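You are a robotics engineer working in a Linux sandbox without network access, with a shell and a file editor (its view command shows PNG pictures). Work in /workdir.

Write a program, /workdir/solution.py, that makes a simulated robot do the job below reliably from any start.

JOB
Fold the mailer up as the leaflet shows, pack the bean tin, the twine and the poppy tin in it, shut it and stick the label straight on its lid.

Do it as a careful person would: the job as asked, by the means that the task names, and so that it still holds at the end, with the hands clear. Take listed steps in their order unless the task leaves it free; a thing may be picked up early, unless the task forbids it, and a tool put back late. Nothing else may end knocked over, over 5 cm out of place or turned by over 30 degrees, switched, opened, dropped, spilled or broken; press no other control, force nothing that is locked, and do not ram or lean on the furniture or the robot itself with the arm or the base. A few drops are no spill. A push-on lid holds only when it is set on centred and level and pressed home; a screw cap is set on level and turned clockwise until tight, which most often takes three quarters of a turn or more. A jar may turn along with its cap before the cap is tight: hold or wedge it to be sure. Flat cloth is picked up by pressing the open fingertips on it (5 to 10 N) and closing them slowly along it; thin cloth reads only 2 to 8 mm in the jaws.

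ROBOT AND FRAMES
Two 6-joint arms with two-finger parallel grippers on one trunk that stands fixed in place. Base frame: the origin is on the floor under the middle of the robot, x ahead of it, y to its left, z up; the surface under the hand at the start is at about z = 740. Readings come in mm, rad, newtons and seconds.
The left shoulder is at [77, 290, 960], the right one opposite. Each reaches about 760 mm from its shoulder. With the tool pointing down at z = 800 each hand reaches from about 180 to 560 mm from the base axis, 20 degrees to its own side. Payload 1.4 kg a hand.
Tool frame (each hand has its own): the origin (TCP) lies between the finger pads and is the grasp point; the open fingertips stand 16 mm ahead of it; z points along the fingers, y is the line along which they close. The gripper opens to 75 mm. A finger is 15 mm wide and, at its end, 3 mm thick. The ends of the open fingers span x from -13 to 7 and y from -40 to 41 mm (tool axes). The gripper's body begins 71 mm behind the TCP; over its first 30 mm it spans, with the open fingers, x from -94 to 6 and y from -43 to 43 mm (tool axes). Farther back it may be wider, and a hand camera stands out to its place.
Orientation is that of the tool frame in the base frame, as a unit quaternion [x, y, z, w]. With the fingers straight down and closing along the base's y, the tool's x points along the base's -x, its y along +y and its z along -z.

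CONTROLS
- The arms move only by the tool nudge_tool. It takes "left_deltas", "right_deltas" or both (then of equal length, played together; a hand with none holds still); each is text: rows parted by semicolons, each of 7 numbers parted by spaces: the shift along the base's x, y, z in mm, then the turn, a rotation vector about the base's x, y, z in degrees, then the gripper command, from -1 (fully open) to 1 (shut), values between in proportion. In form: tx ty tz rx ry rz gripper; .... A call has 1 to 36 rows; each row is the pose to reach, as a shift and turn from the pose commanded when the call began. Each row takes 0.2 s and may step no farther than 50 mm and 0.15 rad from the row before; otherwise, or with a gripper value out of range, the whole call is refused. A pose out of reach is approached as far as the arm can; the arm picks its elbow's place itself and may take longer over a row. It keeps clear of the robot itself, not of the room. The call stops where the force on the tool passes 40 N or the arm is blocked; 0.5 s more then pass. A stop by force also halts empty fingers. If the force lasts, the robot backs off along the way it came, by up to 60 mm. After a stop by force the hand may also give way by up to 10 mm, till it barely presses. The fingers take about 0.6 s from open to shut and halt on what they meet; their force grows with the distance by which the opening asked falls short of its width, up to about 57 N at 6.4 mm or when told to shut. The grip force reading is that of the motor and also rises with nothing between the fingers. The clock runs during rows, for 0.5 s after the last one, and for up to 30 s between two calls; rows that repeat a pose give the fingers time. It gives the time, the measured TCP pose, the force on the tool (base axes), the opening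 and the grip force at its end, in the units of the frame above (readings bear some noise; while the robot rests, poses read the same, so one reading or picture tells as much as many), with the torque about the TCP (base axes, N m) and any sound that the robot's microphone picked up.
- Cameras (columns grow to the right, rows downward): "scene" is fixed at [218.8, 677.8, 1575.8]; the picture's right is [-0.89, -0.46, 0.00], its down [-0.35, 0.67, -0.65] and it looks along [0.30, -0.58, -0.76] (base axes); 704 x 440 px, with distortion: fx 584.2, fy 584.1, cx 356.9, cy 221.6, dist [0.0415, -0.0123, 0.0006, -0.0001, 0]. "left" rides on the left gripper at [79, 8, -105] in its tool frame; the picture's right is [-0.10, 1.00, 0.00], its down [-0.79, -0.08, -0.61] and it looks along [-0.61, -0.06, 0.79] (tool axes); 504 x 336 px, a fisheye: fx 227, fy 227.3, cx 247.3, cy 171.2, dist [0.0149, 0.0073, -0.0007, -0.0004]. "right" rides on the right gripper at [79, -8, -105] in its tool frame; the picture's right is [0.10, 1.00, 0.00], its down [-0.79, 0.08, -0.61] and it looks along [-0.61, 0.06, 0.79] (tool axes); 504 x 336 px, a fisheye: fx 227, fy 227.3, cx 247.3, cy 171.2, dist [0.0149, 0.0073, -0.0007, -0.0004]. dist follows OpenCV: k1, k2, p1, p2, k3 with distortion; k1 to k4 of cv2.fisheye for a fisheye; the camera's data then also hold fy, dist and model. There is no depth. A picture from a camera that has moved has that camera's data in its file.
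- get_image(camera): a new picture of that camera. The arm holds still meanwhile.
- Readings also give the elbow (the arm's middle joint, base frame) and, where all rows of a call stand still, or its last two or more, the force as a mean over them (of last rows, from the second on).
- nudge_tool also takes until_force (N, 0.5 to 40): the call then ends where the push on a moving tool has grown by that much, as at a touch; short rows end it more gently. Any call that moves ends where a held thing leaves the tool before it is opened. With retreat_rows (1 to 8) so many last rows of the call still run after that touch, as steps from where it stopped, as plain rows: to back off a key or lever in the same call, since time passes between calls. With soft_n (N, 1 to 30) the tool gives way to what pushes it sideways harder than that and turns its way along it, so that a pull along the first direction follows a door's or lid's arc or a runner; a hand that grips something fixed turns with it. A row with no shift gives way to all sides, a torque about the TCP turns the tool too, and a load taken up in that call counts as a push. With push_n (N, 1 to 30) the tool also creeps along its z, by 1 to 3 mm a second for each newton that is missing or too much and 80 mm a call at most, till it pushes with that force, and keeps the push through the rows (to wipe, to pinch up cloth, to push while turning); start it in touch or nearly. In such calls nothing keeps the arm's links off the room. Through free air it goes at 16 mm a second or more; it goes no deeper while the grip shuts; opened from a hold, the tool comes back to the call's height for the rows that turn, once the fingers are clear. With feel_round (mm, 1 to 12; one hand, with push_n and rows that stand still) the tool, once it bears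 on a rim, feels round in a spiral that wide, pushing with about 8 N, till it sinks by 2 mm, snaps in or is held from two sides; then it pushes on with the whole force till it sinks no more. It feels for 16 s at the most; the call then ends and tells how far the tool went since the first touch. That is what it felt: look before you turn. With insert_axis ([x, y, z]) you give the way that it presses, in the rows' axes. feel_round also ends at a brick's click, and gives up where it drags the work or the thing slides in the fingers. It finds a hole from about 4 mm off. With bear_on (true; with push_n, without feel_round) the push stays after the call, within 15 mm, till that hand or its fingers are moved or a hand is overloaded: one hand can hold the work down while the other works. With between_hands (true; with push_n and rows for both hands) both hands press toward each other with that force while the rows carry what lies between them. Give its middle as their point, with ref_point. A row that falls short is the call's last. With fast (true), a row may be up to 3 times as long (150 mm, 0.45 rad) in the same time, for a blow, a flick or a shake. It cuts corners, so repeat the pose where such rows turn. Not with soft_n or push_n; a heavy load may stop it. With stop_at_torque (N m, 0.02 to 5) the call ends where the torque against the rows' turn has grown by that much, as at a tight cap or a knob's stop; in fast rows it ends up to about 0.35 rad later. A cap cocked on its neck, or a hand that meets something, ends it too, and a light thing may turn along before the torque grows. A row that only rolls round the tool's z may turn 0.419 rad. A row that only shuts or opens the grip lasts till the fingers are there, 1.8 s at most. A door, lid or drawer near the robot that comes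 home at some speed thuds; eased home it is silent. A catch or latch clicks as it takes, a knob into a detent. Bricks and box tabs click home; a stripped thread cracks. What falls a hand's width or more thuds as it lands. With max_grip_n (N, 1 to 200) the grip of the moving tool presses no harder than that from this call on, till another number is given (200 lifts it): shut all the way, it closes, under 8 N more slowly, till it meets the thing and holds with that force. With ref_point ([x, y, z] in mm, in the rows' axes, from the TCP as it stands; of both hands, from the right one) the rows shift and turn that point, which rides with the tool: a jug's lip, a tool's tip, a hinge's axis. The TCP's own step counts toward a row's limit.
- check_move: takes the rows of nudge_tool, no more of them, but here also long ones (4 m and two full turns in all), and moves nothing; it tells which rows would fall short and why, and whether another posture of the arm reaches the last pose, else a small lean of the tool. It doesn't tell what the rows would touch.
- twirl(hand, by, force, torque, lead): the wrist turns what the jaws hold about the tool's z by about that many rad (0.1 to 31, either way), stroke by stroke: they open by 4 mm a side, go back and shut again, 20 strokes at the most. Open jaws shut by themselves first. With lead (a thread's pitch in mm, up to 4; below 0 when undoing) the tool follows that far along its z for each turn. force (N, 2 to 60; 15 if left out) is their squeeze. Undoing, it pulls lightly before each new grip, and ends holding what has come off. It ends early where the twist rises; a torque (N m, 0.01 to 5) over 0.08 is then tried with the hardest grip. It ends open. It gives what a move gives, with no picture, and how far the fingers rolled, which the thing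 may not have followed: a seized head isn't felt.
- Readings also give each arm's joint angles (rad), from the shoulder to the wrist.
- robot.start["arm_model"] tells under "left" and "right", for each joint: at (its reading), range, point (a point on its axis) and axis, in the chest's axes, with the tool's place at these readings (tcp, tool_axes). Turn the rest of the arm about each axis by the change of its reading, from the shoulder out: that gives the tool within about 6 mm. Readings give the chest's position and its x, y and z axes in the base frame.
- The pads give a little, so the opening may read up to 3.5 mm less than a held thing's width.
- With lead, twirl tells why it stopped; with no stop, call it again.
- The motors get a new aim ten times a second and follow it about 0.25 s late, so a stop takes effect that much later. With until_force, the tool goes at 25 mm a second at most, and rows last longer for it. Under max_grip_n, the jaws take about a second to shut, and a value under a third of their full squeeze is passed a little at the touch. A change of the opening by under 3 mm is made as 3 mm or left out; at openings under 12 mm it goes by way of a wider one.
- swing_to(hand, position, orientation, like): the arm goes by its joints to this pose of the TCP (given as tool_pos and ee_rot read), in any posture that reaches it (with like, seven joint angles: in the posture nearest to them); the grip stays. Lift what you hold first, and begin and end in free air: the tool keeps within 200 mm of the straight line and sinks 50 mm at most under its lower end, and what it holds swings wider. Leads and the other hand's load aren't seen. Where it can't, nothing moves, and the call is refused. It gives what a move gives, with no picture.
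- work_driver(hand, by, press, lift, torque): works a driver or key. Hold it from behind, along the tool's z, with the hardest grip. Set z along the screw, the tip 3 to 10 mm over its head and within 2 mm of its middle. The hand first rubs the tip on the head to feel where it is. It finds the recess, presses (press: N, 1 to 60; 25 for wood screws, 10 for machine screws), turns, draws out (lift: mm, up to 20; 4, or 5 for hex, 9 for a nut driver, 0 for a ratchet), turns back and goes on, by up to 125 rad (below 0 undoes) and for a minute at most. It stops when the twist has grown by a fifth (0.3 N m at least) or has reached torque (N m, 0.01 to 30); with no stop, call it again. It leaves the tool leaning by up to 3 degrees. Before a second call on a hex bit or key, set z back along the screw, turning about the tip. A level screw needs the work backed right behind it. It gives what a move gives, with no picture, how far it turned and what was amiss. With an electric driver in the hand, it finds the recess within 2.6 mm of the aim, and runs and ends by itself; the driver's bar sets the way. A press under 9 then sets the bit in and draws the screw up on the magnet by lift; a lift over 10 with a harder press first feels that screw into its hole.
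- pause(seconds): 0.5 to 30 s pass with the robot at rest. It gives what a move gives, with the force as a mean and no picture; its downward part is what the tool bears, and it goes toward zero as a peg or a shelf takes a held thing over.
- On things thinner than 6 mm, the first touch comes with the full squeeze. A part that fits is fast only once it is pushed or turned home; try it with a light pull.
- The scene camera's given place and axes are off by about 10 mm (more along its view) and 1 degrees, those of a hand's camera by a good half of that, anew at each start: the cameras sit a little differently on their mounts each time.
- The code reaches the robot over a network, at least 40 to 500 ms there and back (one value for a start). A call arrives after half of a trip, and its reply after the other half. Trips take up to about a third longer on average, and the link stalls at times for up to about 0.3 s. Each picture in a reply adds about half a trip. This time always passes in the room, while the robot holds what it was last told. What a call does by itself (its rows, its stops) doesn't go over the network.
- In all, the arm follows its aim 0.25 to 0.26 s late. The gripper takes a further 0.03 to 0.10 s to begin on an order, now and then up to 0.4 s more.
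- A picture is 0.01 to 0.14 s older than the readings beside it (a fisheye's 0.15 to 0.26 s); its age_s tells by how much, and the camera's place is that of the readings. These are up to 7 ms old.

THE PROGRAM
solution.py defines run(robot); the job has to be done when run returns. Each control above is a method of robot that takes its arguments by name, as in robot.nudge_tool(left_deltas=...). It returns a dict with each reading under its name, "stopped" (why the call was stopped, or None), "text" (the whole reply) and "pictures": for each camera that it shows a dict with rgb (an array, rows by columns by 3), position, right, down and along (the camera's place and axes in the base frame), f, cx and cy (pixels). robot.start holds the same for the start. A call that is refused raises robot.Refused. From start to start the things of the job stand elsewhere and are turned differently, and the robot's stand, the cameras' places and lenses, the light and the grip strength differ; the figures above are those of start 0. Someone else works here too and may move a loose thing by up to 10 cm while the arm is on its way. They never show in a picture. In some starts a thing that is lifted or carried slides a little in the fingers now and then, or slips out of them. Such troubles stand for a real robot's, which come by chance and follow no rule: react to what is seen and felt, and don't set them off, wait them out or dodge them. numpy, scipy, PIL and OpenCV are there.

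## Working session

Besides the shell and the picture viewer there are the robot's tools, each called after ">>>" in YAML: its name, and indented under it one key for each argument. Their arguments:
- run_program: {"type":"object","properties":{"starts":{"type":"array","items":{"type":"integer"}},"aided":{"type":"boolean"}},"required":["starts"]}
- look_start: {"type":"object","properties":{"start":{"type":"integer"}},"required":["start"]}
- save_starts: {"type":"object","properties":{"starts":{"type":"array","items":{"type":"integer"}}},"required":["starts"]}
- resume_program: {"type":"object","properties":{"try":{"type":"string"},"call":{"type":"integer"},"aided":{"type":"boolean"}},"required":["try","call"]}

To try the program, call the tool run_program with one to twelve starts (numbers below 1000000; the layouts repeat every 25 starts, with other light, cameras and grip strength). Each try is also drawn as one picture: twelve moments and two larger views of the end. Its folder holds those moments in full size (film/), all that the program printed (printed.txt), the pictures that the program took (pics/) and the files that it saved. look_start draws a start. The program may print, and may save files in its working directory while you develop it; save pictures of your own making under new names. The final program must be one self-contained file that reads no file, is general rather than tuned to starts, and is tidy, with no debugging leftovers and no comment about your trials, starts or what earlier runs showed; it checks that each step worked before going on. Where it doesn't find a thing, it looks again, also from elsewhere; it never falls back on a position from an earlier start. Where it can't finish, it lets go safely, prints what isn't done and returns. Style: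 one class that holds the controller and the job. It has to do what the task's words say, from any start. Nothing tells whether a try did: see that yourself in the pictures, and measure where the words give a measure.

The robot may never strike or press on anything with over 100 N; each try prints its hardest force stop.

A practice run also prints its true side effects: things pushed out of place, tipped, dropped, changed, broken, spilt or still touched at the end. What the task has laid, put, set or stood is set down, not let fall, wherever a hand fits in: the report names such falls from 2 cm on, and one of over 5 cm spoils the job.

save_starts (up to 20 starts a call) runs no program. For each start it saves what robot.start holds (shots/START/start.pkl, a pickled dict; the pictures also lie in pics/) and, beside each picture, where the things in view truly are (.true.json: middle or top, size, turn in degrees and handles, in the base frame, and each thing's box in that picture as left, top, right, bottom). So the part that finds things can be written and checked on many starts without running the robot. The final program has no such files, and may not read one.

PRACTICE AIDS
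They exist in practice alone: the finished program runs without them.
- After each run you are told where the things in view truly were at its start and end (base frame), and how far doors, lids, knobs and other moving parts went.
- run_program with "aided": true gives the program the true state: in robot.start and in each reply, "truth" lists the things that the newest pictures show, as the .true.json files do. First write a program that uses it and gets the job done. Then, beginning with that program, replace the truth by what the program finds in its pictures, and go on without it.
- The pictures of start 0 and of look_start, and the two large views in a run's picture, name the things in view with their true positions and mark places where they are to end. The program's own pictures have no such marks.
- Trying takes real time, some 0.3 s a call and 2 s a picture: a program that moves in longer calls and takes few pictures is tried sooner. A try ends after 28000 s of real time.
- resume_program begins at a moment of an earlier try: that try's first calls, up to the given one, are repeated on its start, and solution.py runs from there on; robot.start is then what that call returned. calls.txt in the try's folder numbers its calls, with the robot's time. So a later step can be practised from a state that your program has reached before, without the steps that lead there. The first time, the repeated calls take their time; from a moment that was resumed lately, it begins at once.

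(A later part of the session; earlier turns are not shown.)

```bash
cd /workdir/src; cat p4_see.py p5_goods.py
```

```text
    # ------------------------------------------------------------ seeing

    def arm_spheres(self, hand):
        """Balls (x, y, z, radius) that cover an arm."""
        place, turn, points, _ = chain(hand, self.read_joints(hand)[0])
        links = np.vstack([np.linspace(points[k], points[k + 1], 6) for k in (1, 2, 3)])
        half = self.opening(hand) / 2
        parts = np.array([(-44, 0, -140, 45), (-44, 0, -85, 62), (-20, 0, -35, 28 + half / 2), (0, half, 0, 16),
                          (0, -half, 0, 16), (85, 0, -113, 30), (35, 0, -116, 20)])
        return np.vstack([np.c_[links, np.full(len(links), 55)], np.c_[place + parts[:, :3] @ turn.T, parts[:, 3]]])

    def camera_pose(self, sight, calibration):
        values = calibration[UNKNOWNS[sight.camera]]
        if sight.camera == 'scene':
            return sight.given[0] + values[:3], rotation(values[3:]) @ sight.given[1]
        return hand_camera(sight.camera, values, *true_pose(sight.camera, values, *sight.given))

    def see(self, camera):
        """A new picture with its colour layers and the camera's pose."""
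        picture = self.robot.get_image(camera=camera)['pictures'][camera]
        if self.casts.get(camera) is None:
            self.casts[camera] = colour_cast(picture['rgb'])
        view = Record(camera=camera, lens={key: picture[key] for key in ('model', 'dist', 'f', 'fy', 'cx', 'cy')},
                      **colour_layers(picture['rgb'], 0 if self.casts[camera] is None else self.casts[camera]))
        blind = np.pad(np.zeros(np.subtract(view.green.shape, 2), bool), 1, constant_values=True)
        if camera == 'scene':
            left, _, right = np.linalg.svd(np.column_stack([picture[key] for key in ('right', 'down', 'along')]))
            view.given, view.doubt = (np.array(picture['position'], float), left @ right), (1, 0.001)
        else:
            view.given = self.read_joints(camera)
            view.doubt = (4, 0.012) if self.arms[camera].load.any() else (1, 0.003)
            dark = cv2.connectedComponents(np.uint8((view.bright < 105) & ~view.green & ~view.wood))[1]
            own = np.unique(dark[-8, [20, dark.shape[1] // 2, -20]])
            blind |= np.isin(dark, own[own > 0])
        view.usable = np.float32(cv2.dilate(np.uint8(blind), np.ones((9, 9), np.uint8)) == 0)
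        view.arms = np.vstack([self.arm_spheres(hand) for hand in HANDS if hand != camera])
        view.eye, view.axes = self.camera_pose(view, self.calibration)
        return view

    def angle(self, crease):
        return self.state[SLOT[crease]]

    def expect(self, angles):
        for crease, angle in angles.items():
            self.state[SLOT[crease]] = angle

    def estimate(self, views, unsure):
        """Fit the mailer to pictures; `unsure` gives the range of the creases that may have changed much."""
        state = self.state.copy()
        spread = np.r_[12, 12, 0.7, 0.6, 0.6, 4, 0.3, np.full(len(PARTS) - 1, 4.)]
        for crease in unsure:
            spread[SLOT[crease]] = 10
        for reaches in ((12, 7), (7, 4, 3)):
            for crease, (low, high) in unsure.items():
                trials = np.tile(state, (int((high - low) / 4) + 2, 1))
                trials[1:, SLOT[crease]] = np.linspace(low, high, len(trials) - 1)
                if crease == 'base':
                    trials[:, SLOT['back']] = np.maximum(trials[:, SLOT['back']], trials[:, SLOT['base']])
                state = best_state(views, trials)
            fit = fit_edges(views, state, spread, reaches)
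            state = fit.state
        return fit

    def look(self, hand, stance=HIGH_VIEW, unsure=None):
        """Find the mailer's place and folds anew, if need be from elsewhere and all over the table."""
        unsure = unsure or {}
        for where in (stance, FRONT_VIEW, HIGH_VIEW):
            self.fly(hand, *where)
            views = [self.see(camera) for camera in (hand, OTHER[hand], 'scene')]
            fit, known = self.estimate(views, unsure), self.state
            for view in (views[0], views[2]):
                if fit.share < 0.55:
                    self.state = search_table(view, known, range(-60, 61, 5))
                    fit = max(fit, self.estimate(views, unsure), key=lambda one: one.found)
            self.state = known
            if fit.share >= 0.55 and fit.found > 40:
                self.state = fit.state
                return
        raise RuntimeError('the mailer cannot be made out')

    # ------------------------------------------------------------ calibration on the flat mailer

    def misfit(self, sight, calibration):
        """Weighted gap between where the model puts a camera and where its picture of the blank does."""
        x, y, yaw = calibration[sight.blank]
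        eye, axes = self.camera_pose(sight, calibration)
        return sight.weight @ np.r_[eye - [x, y, 0] - yawed(yaw) @ sight.eye, rotvec(axes @ (yawed(yaw) @ sight.axes).T)]

    def measure_blank(self, view):
        """The camera's pose as the outline of the flat blank tells it."""
        view.doubt = 20, 0.08
        fit = fit_edges([view], self.state, np.zeros(len(SLOT)), (20, 14, 9, 5, 3, 3))
        if fit.share < 0.7:
            seen = search_table(view, self.state, range(-12, 13, 3))
            turn = yawed(self.state[5] - seen[5])
            view.eye, view.axes = self.state[:3] + turn @ (view.eye - seen[:3]), turn @ view.axes
            fit = fit_edges([view], self.state, np.zeros(len(SLOT)), (20, 14, 9, 5, 3, 3))
        return fit

    def learn(self, view):
        """Add a picture of the flat blank to the calibration."""
        fit = self.measure_blank(view)
        if fit.share < 0.7 or fit.found < 60:
            return False
        view, back = corrected(view, fit.camera), yawed(-self.state[5])
        cover = fit.camera_cover + np.diag([0.4] * 3 + [0.0015] * 3) ** 2
        sight = Record(camera=view.camera, given=view.given, blank=len(self.guess) - np.array([3, 2, 1]),
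                       eye=back @ (view.eye - [*self.state[:2], 0]), axes=back @ view.axes,
                       weight=np.linalg.cholesky(np.linalg.inv(cover)).T)
        sight.columns = np.r_[UNKNOWNS[view.camera], sight.blank]
        nudges = np.diag(self.guess_size)[sight.columns] / 100
        sight.slopes = np.column_stack([self.misfit(sight, self.calibration + nudge) - self.misfit(sight, self.calibration - nudge)
                                        for nudge in nudges]) * 50
        self.sights.append(sight)
        self.adjust()
        return True

    def adjust(self):
        """Robust least squares over all sights for both arms, the scene camera and the blank's places."""
        for forgiving in (False, True):
            normal, pull = np.eye(len(self.guess)), (self.guess - self.calibration) / self.guess_size
            for sight in self.sights:
                misfit = self.misfit(sight, self.calibration)
                weight = 1 / (1 + misfit @ misfit / 60) if forgiving else 1
                normal[np.ix_(sight.columns, sight.columns)] += weight * sight.slopes.T @ sight.slopes
                pull[sight.columns] -= weight * sight.slopes.T @ misfit
            self.calibration = self.calibration + np.linalg.solve(normal, pull) * self.guess_size
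        self.state = flat_state(*self.calibration[-3:])

    def safe_pose(self, hand, joints):
        """Whether the hand is well off the table, the label feeder, the leaflet and the trunk."""
        place, turn = forward(hand, joints)
        x, y, z = (place + HAND_CORNERS @ turn.T).T
        return bool(np.all((z > np.where((y > 160) | (x < 205), 885, 800)) & (x < 610)))

    def viewpoint(self, hand):
        """Joint angles for a picture of the blank from a random side, safely reached."""
        centre, axes = self.site('left')
        for _ in range(3000):
            tip = centre + axes @ self.random.uniform((-60, -130, 65), (140, 130, 180))
            turn = yawed(heading(tip - shoulder(hand))) @ leaning(self.random.uniform((-8, -42, -105), (40, 42, 105)))
            joints, margin = inverse(hand, tip - turn @ TIP, turn)
            eye, camera = hand_camera(hand, np.zeros(42), tip, turn)
            x, y, _ = axes.T @ (eye + camera[:, 2] * (TABLE - eye[2]) / min(camera[2, 2], -0.1) - centre)
            if margin > 0.08 and camera[2, 2] < -0.55 and eye[2] > 860 and -60 < x < 240 and abs(y) < 150 and all(
                    self.safe_pose(hand, part) for part in np.linspace(self.arms[hand].joints, joints, 12)[1:]):
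                return joints
        raise RuntimeError('there is no room to look at the mailer')

    def learn_friction(self, hand):
        """How far each joint trails its command in either direction."""
        arm = self.arms[hand]
        arm.trails.append((arm.motion, inverse(hand, *arm.sent)[0] - self.read_joints(hand)[0]))
        motions, trails = np.moveaxis(arm.trails, 0, -1)
        low, high = (np.array([np.median([*trails[k][motions[k] * sign > 0.9], FRICTION_BIAS[k] + sign * FRICTION_LAG[k]])
                               for k in range(6)]) for sign in (-1, 1))
        arm.bias, arm.lag = (high + low) / 2, (high - low) / 2

    def find_blank(self):
        """The flat mailer as the scene camera sees it, with the arms out of the way."""
        for hand in ('right', 'left'):
            self.go_aside(hand)
        for _ in range(3):
            view = self.see('scene')
            view.doubt = view.doubt if self.sights else (15, 0.025)
            state = search_table(view, flat_state(400, 0, 0), range(-180, 180, 5))
            fit = fit_edges([view], state, np.r_[20, 20, 0, 0, 0, 5, np.zeros(len(PARTS))], (12, 8, 5, 3, 3))
            if fit.share > 0.6 and fit.found > 80:
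                self.state = fit.state
                return view
        raise RuntimeError('the flat mailer is not found')

    def calibrate(self, counts):
        """Picture the flat blank from many sides; begin again if it is moved meanwhile."""
        view = self.find_blank()
        for _ in range(3):
            before = list(self.sights), self.guess, self.guess_size, self.calibration
            place = self.state[[0, 1, 5]]
            self.guess, self.calibration = np.r_[self.guess, place], np.r_[self.calibration, place]
            self.guess_size = np.r_[self.guess_size, 50, 50, 5]
            self.learn(view)
            learnt = [self.calibrate_hand(hand, count) for hand, count in counts.items()]
            assumed = self.state
            view = self.find_blank()
            if all(learnt) and np.all(np.abs(self.state - assumed)[[0, 1, 5]] < (4, 4, 1.2)):
                return view
            self.sights, self.guess, self.guess_size, self.calibration = before
            view = self.find_blank()
        raise RuntimeError('the arms cannot be calibrated')

    def calibrate_hand(self, hand, count):
        self.travel(OTHER[hand], [270, -430 * SIDE[hand], 985], leaning((0, 0, 0)))
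        self.travel(hand, [350, 130 * SIDE[hand], 940], leaning((0, 0, 0)), FULL_GAP)
        good = 0
        for _ in range(2 * count):
            if good < count:
                self.sweep(hand, self.viewpoint(hand))
                self.learn_friction(hand)
                good += self.learn(self.see(hand))
        self.rise(hand, 190)
        self.travel(hand, [300, 300 * SIDE[hand], 985], leaning((0, 0, 0)))
        return good == count

    def survey_table(self, view):
        """The table's near and right edges, and how far it is free behind the mailer."""
        top = cv2.morphologyEx(np.uint8(from_above(view, view.wood | view.green) > 0.5), cv2.MORPH_CLOSE, np.ones((3, 3), np.uint8))
        regions = cv2.connectedComponents(top)[1]
        top = regions == np.bincount(regions[top > 0]).argmax()
        wood = top & (from_above(view, view.wood) > 0.5)
        x, y = map_points()[:, 0, 0], map_points()[0, :, 1]
        lane = top[x > 600][:, (y > -130) & (y < 60)]
        self.table = Record(near=x[np.argmax(wood.sum(1) > 12)], right=y[np.argmax(wood.sum(0) > 20)],
                            far=np.percentile(x[x > 600][lane.argmin(0)], 35) - MAP_CELL / 2)

    # ------------------------------------------------------------ finding the goods and the label

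    def spot(self, view, name):
        """The best match for a thing in a picture, or None."""
        mask, sure = colour_of(view, name)
        if name == 'twine':
            card = np.zeros(mask.shape, np.uint8)
            lines = sight_lines(view, np.c_[columns, rows])
            card[rows, columns] = np.isfinite(depths(panel_frames(self.state), view.eye, lines)).any(0)
            mask &= cv2.dilate(card, np.ones((9, 9), np.uint8)) == 0
        fits = []
        for contour in blobs(mask, sure & mask):
            fit = fit_shape(view, contour, GOODS.get(name, LABEL))
            x, y, _ = fit.place
            sides = (150, 580) if name == 'label' else (self.table.right - 60, 330)
            if self.table.near - 30 < x < self.table.far + 70 and sides[0] < y < sides[1] and (x < self.table.far or y < -200):
                fits.append(fit)
        return min(fits, key=lambda fit: fit.miss, default=None)

    def search(self, name):
        """Look for a thing with the scene camera, then from above its side of the table."""
        hand = 'left' if name == 'label' else 'right'
        best = None
        for x, y in ((0, 0), (380, 340), (520, 350), (300, 400)):
            if x:
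                self.travel(hand, [x, y * SIDE[hand], 1010], leaning((5, 0, 0)), FULL_GAP)
            seen = self.spot(self.see(hand if x else 'scene'), name)
            best = min(filter(None, (best, seen)), key=lambda fit: fit.miss, default=None)
            if best and best.miss < 3.5:
                break
        if not best or best.miss > 14:
            raise RuntimeError(f'the {name} is not found')
        self.things[name] = best
        return best

    def footprint(self, name, margin=0):
        thing, shape = self.things[name], GOODS.get(name, FEEDER)
        corners = cv2.convexHull(np.float32(shape[:, :2]))[:, 0]
        corners = corners * (1 + margin / np.abs(corners).max(0))
        return corners @ yawed(thing.yaw)[:2, :2].T + thing.place[:2]

    def distance_map(self, without, outlines=()):
        """For each place on the table, the distance to the mailer, the other goods and these outlines."""
        taken = drawn([*panel_outlines(self.state), *outlines,
                       *(self.footprint(name) for name in self.things if name != without)])
        return cv2.distanceTransform(1 - taken, cv2.DIST_L2, 5) * MAP_CELL

    # ------------------------------------------------------------ handling the goods

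    def grasp(self, name, pitches):
        """Tool axes for taking a thing across its width, or None if it is out of reach or hemmed in."""
        thing = self.things[name]
        others = [np.float32(self.footprint(other)) for other in self.things if other != name]
        others += [np.float32(outline[:, :2]) for outline in panel_outlines(self.state) if outline[:, 2].max() > TABLE + 25]
        for pitch in pitches:
            choices = []
            for yaw in range(-105, 106, 15) if name == 'twine' else (thing.yaw - 180, thing.yaw, thing.yaw + 180):
                turn = yawed(yaw) @ leaning((pitch, 0, 0))
                tip = thing.place + 4 * UP
                margin = min(reach_margin('right', tip - turn[:, 2] * back, turn) for back in (0, 110))
                room = min((-cv2.pointPolygonTest(other, (tip + turn[:, 1] * k)[:2].tolist(), True)
                            for other in others for k in (-37, 37)), default=99)
                corners = tip + (HAND_CORNERS - TIP) @ turn.T
                if margin > 0.04 and room > 5 and corners[:, 0].min() > TRUNK_FRONT + 10:
                    choices.append((min(margin, 0.4) + min(room, 30) / 100, yaw, turn))
            if choices:
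                return max(choices)[2]
        return None

    def drag_pose(self, name):
        """Tool axes with which the shut fingertips reach the top of a thing."""
        return reaching('right', [self.things[name].place + 8 * UP], 90)[1]

    def hover(self, name, pitches):
        """Stand over a thing till the hand's camera confirms its place; gives the grasp, if there is one."""
        for _ in range(5):
            before, grasp = self.things[name], self.grasp(name, pitches)
            turn = self.drag_pose(name) if grasp is None else grasp
            self.travel('right', before.place + 25 * UP - 100 * turn[:, 2], turn, FULL_GAP)
            seen = self.spot(self.see('right'), name)
            if seen is None or seen.miss > 8:
                self.rise('right', 220)
                self.search(name)
                continue
            self.things[name] = seen
            if np.linalg.norm(seen.place - before.place) < 12 and (name == 'twine' or abs(wrapped(seen.yaw - before.yaw, 180)) < 12):
                return self.grasp(name, pitches)
        raise RuntimeError(f'the {name} does not show clearly')

    def free_place(self, name, outlines, cost):
        """The best place within easy reach where a thing is clear of all else."""
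        points = map_points()
        x, y = points[..., 0], points[..., 1]
        reach = np.linalg.norm(points[..., :2] - shoulder('right')[:2], axis=-1)
        allowed = ((reach > 250) & (reach < 528) & (y < -60) & (y > self.table.right + 40)
                   & (x > max(self.table.near + 45, 290)) & (x < self.table.far - 50))
        crowding = np.maximum(0, 48 - self.distance_map(name, outlines))
        return points.reshape(-1, 3)[np.where(allowed, cost(points) + 30 * crowding, np.inf).argmin()]

    def draw_nearer(self, name):
        """Slide a thing to a free place nearer by with the fingertips on its top."""
        start, turn = self.things[name].place, self.drag_pose(name)
        free = self.distance_map(name)

        def cost(points):
            passing = [sample(free, ((start + (points - start) * part)[..., :2] - MAP_CORNER)[..., ::-1] / MAP_CELL)
                       for part in (0.3, 0.5, 0.75)]
            return (np.linalg.norm(points - [430, -320, TABLE], axis=-1) + 0.5 * np.linalg.norm(points - start, axis=-1)
                    + 6 * np.maximum(0, 40 - np.min(passing, axis=0)))

        goal, top = self.free_place(name, [], cost), GOODS[name][:, 2].max() * UP
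        touch = level(heading(start - shoulder('right'))) * (-14 if name == 'twine' else 0) + top
        self.travel('right', start + touch + 25 * UP - 45 * turn[:, 2], turn, 0)
        self.glide('right', dict(tip=start + touch + 12 * UP), dict(tip=start + touch, pace=4))
        self.slide('right', goal + touch, turn, 9)
        self.rise('right', 90)
        self.things[name].place = goal

    def holding(self):
        return 40 < self.opening('right') < 60

    def pick(self, name, pitches):
        """Take a thing by its sides and lift it; gives the tool's axes in the grasp."""
        for _ in range(7):
            turn = self.hover(name, pitches)
            if turn is None:
                self.draw_nearer(name)
                continue
            tip = self.things[name].place + 4 * UP
            self.glide('right', dict(tip=tip + 45 * UP, turn=turn, pace=20), dict(tip=tip + 22 * UP, pace=6), {})
            drift = (self.pose('right')[0] - self.arms['right'].goal[0]) * [0.6, 0.6, 0]
            self.glide('right', dict(tip=tip - drift, pace=4), dict(gap=0, rows=6), max_grip_n=22)
            if self.holding():
                self.glide('right', dict(tip=tip + 38 * UP))
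            if self.holding():
                return turn
            self.glide('right', dict(gap=FULL_GAP, rows=4), dict(tip=tip + 60 * UP), max_grip_n=200)
        raise RuntimeError(f'the {name} cannot be picked up')

    def clear_away(self, outlines):
        """Set the goods that lie within these outlines down beside them."""
        zone = drawn(outlines)
        for _ in range(7):
            in_the_way = [name for name in GOODS if (drawn([self.footprint(name, 4)]) & zone).any()]
            if not in_the_way:
                return
            name = min(in_the_way, key=lambda one: np.linalg.norm(self.things[one].place - shoulder('right')))
            turn = self.pick(name, (16, 23, 30))
            goal = self.free_place(name, outlines, lambda points: np.linalg.norm(points - [560, -380, TABLE], axis=-1))
            turn = yawed(-heading(turn[:, 2])) @ turn
            self.glide('right', dict(tip=goal + 42 * UP, turn=turn, pace=20))
            if self.holding():
                self.glide('right', dict(tip=goal + 12 * UP, pace=6), dict(tip=goal + 2 * UP, pace=3), dict(load=-2 * UP, rows=2))
                self.things[name] = Record(place=goal, yaw=0)
            lost = not self.holding()
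            self.glide('right', dict(gap=68, rows=4), dict(load=NO_PUSH), dict(tip=goal + 60 * UP, pace=15), max_grip_n=200)
            if lost:
                self.rise('right', 220)
                self.search(name)
        raise RuntimeError('the goods cannot be cleared away')
```

```bash
cd /workdir/src; cat p6_fold.py p9_end.py
```

```text
    # ------------------------------------------------------------ making room

    def prepare(self):
        """Calibrate, find everything, clear the goods away and bring the blank before the robot."""
        self.survey_table(self.calibrate({'right': 12}))
        for name in (*GOODS, 'label'):
            self.search(name)
        self.feeder_side = self.footprint('label')[:, 1].min()
        self.work_x = min(400, self.table.near + 115 if self.table.near > 235 else self.table.far - 328)
        self.work_y = np.clip(self.feeder_side - 285, -60, 0)
        swept = [np.add(HAND_ROOM, [x, self.work_y]) for x in (self.work_x, 400)]
        for state in np.linspace(self.state, flat_state(self.work_x, self.work_y, 0), 12):
            swept += panel_outlines(state)
        self.travel('left', [270, 430, 985], leaning((0, 0, 0)))
        self.clear_away(swept)
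        self.rise('right', 150)
        self.look('right', LOW_VIEW)
        self.bring(self.work_x, self.work_y, LOW_VIEW)
        self.calibrate({'right': 12, 'left': 22})
        self.fly('left', *HIGH_VIEW)

    def plan_drag(self, x, y):
        """Where a fingertip on the card has to start and end; friction under the card decides how it turns."""
        origin, axes = self.site('left')
        flat = self.angle('back') < 8
        centre, spin = np.array([62 if self.angle('back') < 45 else 20, 0, 0]), -wrapped(self.angle('yaw'))
        wanted = np.r_[([x, y, 0] + centre - origin - axes @ centre)[:2], 250 * np.radians(spin)]
        spots = [(along, across, 3) for along in (-40, 0, 40) for across in range(-220, 151, 30) if abs(across) < 165 or self.angle('right inner') < 8]
        spots = spots + [(along, across, 3) for along in (100, 170) for across in (-60, 0)] if flat else [spot for spot in spots if spot[0] < -20]
        plans = []
        for spot in spots:
            lever = np.cross(UP, yawed(spin / 2) @ axes @ (spot - centre))[:2]
            rate = lever / (lever @ lever + 180 ** 2)
            response = np.vstack([np.eye(2) - np.outer(lever, rate), 250 * rate])
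            slide = np.linalg.lstsq(response, wanted, rcond=None)[0]
            start = origin + axes @ spot
            end = start + np.r_[slide + 6 * unit(slide), 0]
            pitch, turn = reaching('right', [start + 60 * UP, end + 60 * UP])
            state, turned = self.state.copy(), np.degrees(rate @ slide)
            state[:2], state[5] = (end + yawed(turned) @ (origin - start))[:2], state[5] + turned
            jam = max(0, np.vstack(panel_outlines(state))[:, 0].max() - self.table.far) if flat else 0
            if min(start[0], end[0]) > max(280, self.table.near + 25):
                plans.append((np.linalg.norm(response @ slide - wanted) + pitch + 3 * jam, len(plans), start, end, turn, state))
        return min(plans)[2:]

    def bring(self, x, y, stance):
        """Slide the unfolded mailer to a place, square to the robot."""
        def there():
            return abs(self.angle('x') - x) < 9 and abs(self.angle('y') - y) < 16 and abs(wrapped(self.angle('yaw'))) < 3.5

        def drag(_):
            start, end, turn, state = self.plan_drag(x, y)
            spin = state[5] - self.state[5]
            turn = yawed(-spin / 2) @ turn
            self.travel('right', start + 90 * UP, turn, 0)
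            self.glide('right', dict(tip=start + 9 * UP, pace=20), dict(tip=start, pace=4))
            self.slide('right', end, yawed(spin) @ turn, 11)
            self.rise('right', 100)
            self.state = state
            self.look('right', stance)

        self.until('the mailer cannot be brought into place', there, drag, 7)

    def carry(self, hand, x, y, yaw, press):
        """Move the mailer along with the hand that is on it."""
        tip, turn = self.arms[hand].goal
        spin = np.clip(wrapped(yaw - self.angle('yaw')), -40, 40)
        goal = np.r_[x, y, self.angle('z')] + yawed(spin) @ (tip - self.state[:3])
        self.glide(hand, dict(load=(0.35 * unit(goal - tip) - UP) * press, rows=2),
                   dict(tip=goal, turn=yawed(spin) @ turn, pace=12), dict(load=-press * UP, rows=2))
        self.expect(dict(x=x, y=y, yaw=self.angle('yaw') + spin))

    # ------------------------------------------------------------ breaking the creases

    def prise(self, hand, edge, inward, lean, top, length, seat):
        """Turn a flat panel up with one finger outside its free edge and the other pressing on its crease."""
        inward, edge, upright = np.r_[inward, 0.], np.r_[edge, 0.], leaning(lean)
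        axis, half = np.cross(UP, inward), FULL_GAP / 2

        def load(angle, arm, force, moment=0):
            push = -force * unit(UP - 0.3 * about(axis, angle) @ upright[:, 2])
            return dict(push=push, twist=np.cross(about(axis, angle) @ inward * arm / 1000, push) + axis * moment)

        def turned(foot, arm, angle, **more):
            """The hand tilted about a point on its closing line, `arm` inward of its middle."""
            return step(foot - about(axis, angle) @ inward * arm, about(axis, angle) @ upright, **more)

        def tilt():
            closing = self.site(hand)[1].T @ self.pose(hand)[1][:, 1]
            return -np.degrees(np.arcsin(closing[2] * np.sign(closing @ inward)))

        def closing_line(arm):
            return self.where(hand) + about(axis, tilt()) @ inward * arm

        overhangs = self.waypoint(hand, edge)['tip'][0] < self.table.near - 4
        foot, arm, slope = (edge + inward * 70, half, -9) if overhangs else (edge - inward * 8, -half, -5)
        self.fly(hand, turned(foot, arm, slope)['at'] + 70 * UP, about(axis, slope) @ upright, FULL_GAP)
        self.move(hand, turned(foot + 22 * UP, arm, slope), turned(foot + 12 * UP, arm, slope, pace=4))
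        foot -= 0.5 * (closing_line(arm) - foot) * [1, 1, 0]
        self.move(hand, turned(foot - 3 * UP, arm, slope, pace=3))
        if not overhangs:
            foot, slope = closing_line(arm) - 2 * UP, tilt()
            foot += inward * ((edge - foot) @ inward + 2)
            self.move(hand, step(**load(0, arm, 5), rows=2))
            for push in (1.2, 2, 2.8, 3.6, 4.4):
                if (edge - closing_line(arm)) @ inward > -0.5:
                    self.move(hand, turned(foot, arm, -4.5, pace=3, push=push * inward - 5 * UP, twist=load(0, arm, 5)['twist']))
            foot, slope = closing_line(arm), tilt()
            self.anchor(hand, turned=True)
            self.move(hand, step(**load(0, -15, 12), rows=2), step(**load(0, 0, 20), rows=2))
            for _ in range(3):
                if tilt() < seat - 0.4:
                    slope += min(1.5, seat - tilt())
                    self.move(hand, turned(foot, arm, slope, rows=2))
        self.anchor(hand, turned=True)
        self.move(hand, step(**load(0, half if overhangs else 20, 20), rows=2), step(gap=52, rows=2), max_grip_n=14)
        start, gap = tilt(), self.opening(hand)
        self.anchor(hand, turned=True)
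        arm = max(gap, length) - gap / 2
        foot = closing_line(arm)
        self.move(hand, turned(foot, arm, start, **load(start, 0.8 * arm, 20), gap=max(0, gap - 15)),
                  *(turned(foot, arm, angle, **load(angle, arm, 20 - angle / 11, 0.15), rows=2 if angle == 3 else 1)
                    for angle in (3, *np.linspace(8, top, int(top / 5.5)))), wait(2), max_grip_n=12)
        self.move(hand, step(gap=FULL_GAP), max_grip_n=200)
        self.move(hand, step(push=NO_PUSH, rows=2), turned(foot + 22 * UP, arm, top - 8), turned(foot + 110 * UP, arm, 0, pace=25))

    def break_crease(self, hand, crease, edge, inward, lean, top, length):
        def act(attempt):
            self.prise(hand, edge, inward, lean, top, length, (-2.9, -3.4, -2.4)[attempt % 3])
            self.look(hand, LOW_VIEW, {crease: (-4, 40), **({'base': (0, 28)} if crease == 'back' else {})})

        self.until(f'the {crease} crease is not broken', lambda: self.angle(crease) > 9, act, 8)

    def break_creases(self):
        """Lift the edges off the table a little, so that a finger can get under them."""
        self.look('right', LOW_VIEW)
        self.break_crease('right', 'front', (-134.3, 40), (1, 0), (0, 24, -90), 46, 73)
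        for hand in ('right', 'left'):
            self.fly(OTHER[hand], *HIGH_VIEW)
            self.break_crease(hand, hand + ' inner', (0, STRIP_END), (0, -1), (14, 0, 0), 50, 70.5)
        self.fly('left', *HIGH_VIEW)
        self.break_crease('right', 'back', (131.4, 123), (-1, 0), (0, -5, -90), 62, 70)

    # ------------------------------------------------------------ front and back walls

    def behind_back_wall(self, angle, radius, off, lean, push=1., slide=0., y=62):
        """The step that puts the fingertips behind the back wall or the lid, this far from the bottom crease."""
        turn, shift = panel('back', back=angle)
        return step(turn @ [WALL_X + radius, y, -off] + shift, lean, push=turn @ [-slide, 0, push], pace=20)

    def reach_behind_lid(self, hand):
        """Bring the fingertips behind the tuck flap; gives the angle at which they stand."""
        if self.angle('back') < 50:
            self.fly(hand, (200, 250, 150), (25, 45, 0), 0)
            self.move(hand, step((262, 135, 62), (30, 62, 0), pace=25), step((270, 110, 42), (30, 65, 0)), step((274, 62, 38)))
            return 0
        self.fly(hand, (30, 230, 220), (15, 45, 0), 0)
        self.move(hand, self.behind_back_wall(50, 215, 25, (20, 55, 10), 0, y=150),
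                  self.behind_back_wall(50, 215, 25, (20, 66, 10), 0))
        return 50

    def fold_back_wall(self, attempt):
        """Card springs back by half, so the wall is pressed nearly flat on the base."""
        hand, behind = 'right', self.behind_back_wall
        start = self.reach_behind_lid(hand)
        self.move(hand, *(one for angle, off, lean in BACK_SWEEP if angle > start for one in (behind(angle, 215, off, lean), wait(2))))
        self.move(hand, *(one for values in BACK_PRESS for one in (behind(*values), wait(3))))
        self.move(hand, behind(*BACK_PRESS[-1][:4], BACK_PRESS[-1][4] + 2 * attempt), wait(5 + 5 * attempt))
        self.move(hand, *(behind(*values) for values in BACK_RELEASE), step((120, 170, 260), (15, 45, 0), pace=25))
        self.expect(dict(back=86, base=0))
        self.look(hand, HIGH_VIEW, {'back': (0, 100), 'lid': (-10, 30)})

    def fold_front_wall(self, attempt):
        """Hook the wall with one finger and press it nearly flat on the base."""
        hand, y, lean = 'right', -35, (0, 15, -80)

        def hooked(angle, share=1.):
            gap = np.interp(angle, [90, 130], [FULL_GAP, 32])
            at = (on_panel('front', [-134.3, y, 0], front=angle) - 18 * UP if angle < 80
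                  else on_panel('front', [-116.3, y, -1.5], front=angle))
            push = (panel('front', front=angle)[0][:, 2] * np.interp(angle, [130, 172], [2.8, 11])
                    + [np.interp(angle, [40, 80], [3, 0]), 0, 0])
            return step(at, (np.interp(angle, [75, 135], [0, 12]), *lean[1:]), gap=gap, finger=-gap / 2, push=share * push)

        start = self.angle('front') if self.angle('front') > 40 else 0
        self.fly(hand, (-60, 150, 200), (0, 15, -40), FULL_GAP)
        if start:
            self.fly(hand, (-135, y, 110), lean, finger=-37.5)
            self.move(hand, step((-135, y, 45), finger=-37.5))
        else:
            self.fly(hand, (-143, y, 70), lean, finger=-37.5)
            self.move(hand, step((-143, y, 15), finger=-37.5), step((-143, y, 5), finger=-37.5, pace=4), wait(2),
                      step((-131, y, 5), finger=-37.5, push=(4, 0, 0), rows=4), wait(2))
        self.move(hand, *(one for angle in (30, 45, 60, 75, 95, 115, 135, 150, 162, 172) if angle > start - 15
                          for one in (hooked(angle), wait(3))))
        self.move(hand, hooked(172, 1.15 + 0.15 * attempt), wait(34))
        self.move(hand, hooked(162, 0.3), *({**hooked(angle, 0), 'gap': 32, 'finger': 0} for angle in (135, 115, 95, 80)),
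                  step((-80, y, 110), pace=20))
        self.fly(hand, (-60, 150, 200), (0, 15, -40))
        self.expect({'front': 81, 'left front_ear': -21, 'right front_ear': -21})
        self.look(hand, HIGH_VIEW, {'front': (0, 100)})

    def hold_by_strip(self, hand, y, force):
        """Hold the mailer down by the strip on this hand's side."""
        self.fly(hand, (-30, 215, 150), (10, 15, 0), 52)
        self.hold_down(hand, (-6, y), (np.interp(y, [146, 198], [15, 8]), np.interp(y, [146, 198], [20, 12]), 0), force, 52, 100)
        self.expect({'base': 0, hand + ' inner': 0 if y > INNER_Y else self.angle(hand + ' inner')})

    def release_strip(self, hand):
        self.rise(hand, 100)
        self.expect({hand + ' inner': max(15, self.angle(hand + ' inner'))})
        self.fly(hand, *HIGH_VIEW)

    def raise_back_wall(self):
        self.hold_by_strip('left', 198, 18)
        self.look('right', HIGH_VIEW, {'back': (0, 40)})
        self.until('the back wall does not stand', lambda: self.angle('back') > 81, self.fold_back_wall)

    def raise_front_wall(self):
        if self.angle('x') < 378:
            self.release_strip('left')
            self.bring(400, self.work_y, HIGH_VIEW)
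            self.hold_by_strip('left', 198, 18)
            self.look('right')
        self.until('the front wall does not stand', lambda: self.angle('front') > 77, self.fold_front_wall)

    # ------------------------------------------------------------ ears

    def fold_ear(self, hand, wall):
        """Sweep an ear round, low down, till it nearly lies on its wall."""
        ear, sign, stand = wall + '_ear', 1 if wall == 'back' else -1, self.angle(wall)
        first = self.angle(f'{hand} {ear}') if self.angle(f'{hand} {ear}') > 10 else -22
        path = [(first, *EAR_SWEEP[wall][0][1:]), *(one for one in EAR_SWEEP[wall] if one[0] > first)]

        def against(angle, off, lean, push=1.8):
            turn, shift = panel(ear, **{wall: stand, ear: angle})
            radius = WALL_X + np.interp(angle, [30, 120], [16, 26])
            return step(turn @ [sign * radius, 132, -off] + shift, lean, push=turn[:, 2] * push)

        start = against(min(first, 0), path[0][1] + (20 if wall == 'back' else 12), None)['at']
        self.fly(hand, (-30, 220, 170), (10, 20, 0), 0)
        self.fly(hand, start + [0, 70, 50], path[0][2])
        self.move(hand, step(start + [0, 45, 5], pace=15), step(start), wait(2))
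        self.move(hand, *(one for values in path for one in (against(*values), wait(3))), wait(8))
        out = against(75, 16, None)['at']
        self.move(hand, *(against(*values, 0) for values in EAR_SWEEP[wall][-2:2:-1]), step(out),
                  step(out - 80 * leaning(EAR_SWEEP[wall][3][2])[:, 2], pace=20),
                  step((-30, 200, 170), (10, 20, EAR_SWEEP[wall][3][2][2]), pace=30))
        self.expect({f'{hand} {ear}': 88})
        self.look(hand, HIGH_VIEW, {f'{hand} {ear}': (-30, 110), wall: (55, 100)})

    def fold_ears(self):
        for hand in ('right', 'left'):
            self.release_strip('left')
            self.hold_by_strip(OTHER[hand], 146, 16)
            self.look(hand)
            for wall in ('front', 'back'):
                self.until(f'the {hand} {wall} ear is not in', lambda: self.angle(f'{hand} {wall}_ear') > 70,
                           lambda _: self.fold_ear(hand, wall))

    def square_walls(self, hand='left'):
        """Nudge both walls upright; the side walls only roll over ears that stand square."""
        def nudge_front(attempt):
            self.fly(hand, (-60, 150, 200), (0, 15, -40), 0)
            self.fly(hand, (-115, 30, 110), (0, 15, -80))
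            self.move(hand, step((-112, 30, 55)), step((-66 + 3 * attempt, 30, 55), push=(1.5 + attempt, 0, 0)), wait(5),
                      step((-95, 30, 55), push=NO_PUSH), step((-95, 30, 120), pace=20))
            self.fly(hand, (-60, 150, 200), (0, 15, -40))
            self.look(hand, HIGH_VIEW, {'front': (60, 100)})

        def nudge_back(attempt):
            behind = self.behind_back_wall
            self.reach_behind_lid(hand)
            self.move(hand, *(behind(angle, 215, off, lean, 1 + attempt / 2) for angle, off, lean in BACK_SWEEP[2:5]), wait(3))
            self.move(hand, behind(80, 215, 16, (10, 62, 10), 0), behind(65, 215, 20, (15, 65, 15), 0),
                      behind(65, 239, 20, (15, 50, 10), 0, y=150))
            self.look(hand, HIGH_VIEW, {'back': (60, 100), 'lid': (-10, 30)})

        self.until('the front wall leans out', lambda: self.angle('front') > 85, nudge_front)
        self.until('the back wall leans out', lambda: self.angle('back') > 84, nudge_back)

    # ------------------------------------------------------------ side walls

    def raise_strip(self, hand):
        """Hook the strip by its end and swing it up, which sets the side wall's bottom crease."""
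        def swung(angle, lean=None, push=0.):
            return step(on_panel('outer', [ROLL_X, 233, 0], outer=angle), lean, pace=10 if push else 20,
                        push=panel('outer', outer=angle)[0][:, 2] * push - [0, bool(push) and angle < 30, 0])

        self.fly(hand, (ROLL_X, 262, 60), (5, 35, 0), 0)
        self.move(hand, step((ROLL_X, 260, 15)), step((ROLL_X, 258, 3), pace=4), step((ROLL_X, 240, 3), push=(0, -2, 0), rows=4))
        self.move(hand, *(swung(angle, (5 + angle / 9, 35 - angle / 9, 0), 0.8) for angle in (8, 20, 35, 50, 65, 80, 95, 110)), wait(3))
        self.move(hand, *(swung(angle) for angle in (90, 70, 50)), step((ROLL_X, 230, 90), (10, 55, 0), pace=20))
        self.expect({hand + ' outer': 44, hand + ' inner': 19})

    def roll_strip(self, hand):
        """Iron the strip over the ears with the pad of the outer finger, top crease first."""
        def ironing(outer, top, inner, radius, lean, gap, push, drag=0.5, off=2):
            turn, shift = panel('inner', outer=outer, top=top, inner=inner)
            return step(turn @ [ROLL_X, INNER_Y + radius, -off] + shift, (np.interp(lean, [25, 55], [20, 12]), lean, 0),
                        gap=gap, finger=-gap / 2, push=push * (turn[:, 2] + drag * turn[:, 1]))

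        self.move(hand, ironing(43, 1, 25, 15, 55, 10, 0, off=25))
        self.move(hand, *(one for values in ROLL_PATH for one in (ironing(*values), wait(3))))

    def seat_strip(self, hand):
        """Squeeze the rolled wall and pull its inner side down till the tabs click into the base."""
        self.clicks = 0
        for _ in range(4):
            self.move(hand, step((ROLL_X, 95.5, 32), (20, 0, 0), gap=0, push=(0, 0, -3), rows=6), max_grip_n=14)
            for one, grip in ((step((ROLL_X, 95.5, 28), push=(0, 0, -20), rows=8), 14), (wait(6), 200), (wait(4), 25), (wait(4), 12)):
                if self.clicks < 2:
                    self.move(hand, one, max_grip_n=grip)
            self.move(hand, step(push=NO_PUSH, rows=3), step(gap=30, rows=4), max_grip_n=200)
            if self.clicks:
                break
        self.move(hand, step((ROLL_X - 10, 95.5, 120), pace=20))

    def roll_wall(self, hand):
        def act(_):
            self.fly(hand, (-30, 220, 170), (10, 20, 0), 0)
            if self.angle(hand + ' outer') < 30:
                self.raise_strip(hand)
            self.roll_strip(hand)
            self.seat_strip(hand)
            self.expect({hand + ' outer': 90, hand + ' top': 85, hand + ' inner': 95})
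            self.look(hand, HIGH_VIEW, {hand + ' outer': (0, 92)})

        self.until(f'the {hand} wall is not rolled', lambda: self.angle(hand + ' outer') > 82, act)

    def roll_right_wall(self):
        self.release_strip('right')
        self.fly('left', (-30, 220, 170), (10, 20, 0), 15)
        self.hold_down('left', (-14, 28), (20, 17, 0), 12, 15, 125)
        self.look('right')
        self.roll_wall('right')
        self.rise('left', 130)
        self.fly('left', *HIGH_VIEW)

    def roll_left_wall(self):
        self.look('right')
        self.fly('right', (-30, 200, 170), (10, 20, 0))
        self.pinch_wall('right', (-15, 95.5, 45), (20, 0, 0), 12)
        self.carry('right', 392, min(self.work_y, self.feeder_side - 360), 0, 2)
        self.move('right', step(push=(0, 0, -12), rows=3))
        self.look('left')
        self.roll_wall('left')
        self.carry('right', 390, -30, 0, 2)
        self.let_go('right')

    # ------------------------------------------------------------ the job

    def stages(self):
        return [('making room', self.prepare), ('breaking the creases', self.break_creases),
                ('the back wall', self.raise_back_wall), ('the front wall', self.raise_front_wall),
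                ('the ears', self.fold_ears), ('squaring the walls', self.square_walls),
                ('the right wall', self.roll_right_wall), ('the left wall', self.roll_left_wall)]

    def withdraw(self):
        """Open both hands and take them up and away."""
        for hand in HANDS:
            try:
                self.glide(hand, dict(load=NO_PUSH, rows=2), dict(gap=max(self.opening(hand), 40), rows=4), max_grip_n=200)
                self.rise(hand, 200)
            except (RuntimeError, self.robot.Refused) as trouble:
                print(f'The {hand} hand could not withdraw: {trouble}')

    def work(self):
        stages = self.stages()
        try:
            while stages:
                stages[0][1]()
                del stages[0]
        except (RuntimeError, self.robot.Refused) as trouble:
            print(f'Stopped: {trouble}. Not done: {", ".join(name for name, _ in stages)}.')
            self.withdraw()


def run(robot):
    MailerJob(robot).work()
```

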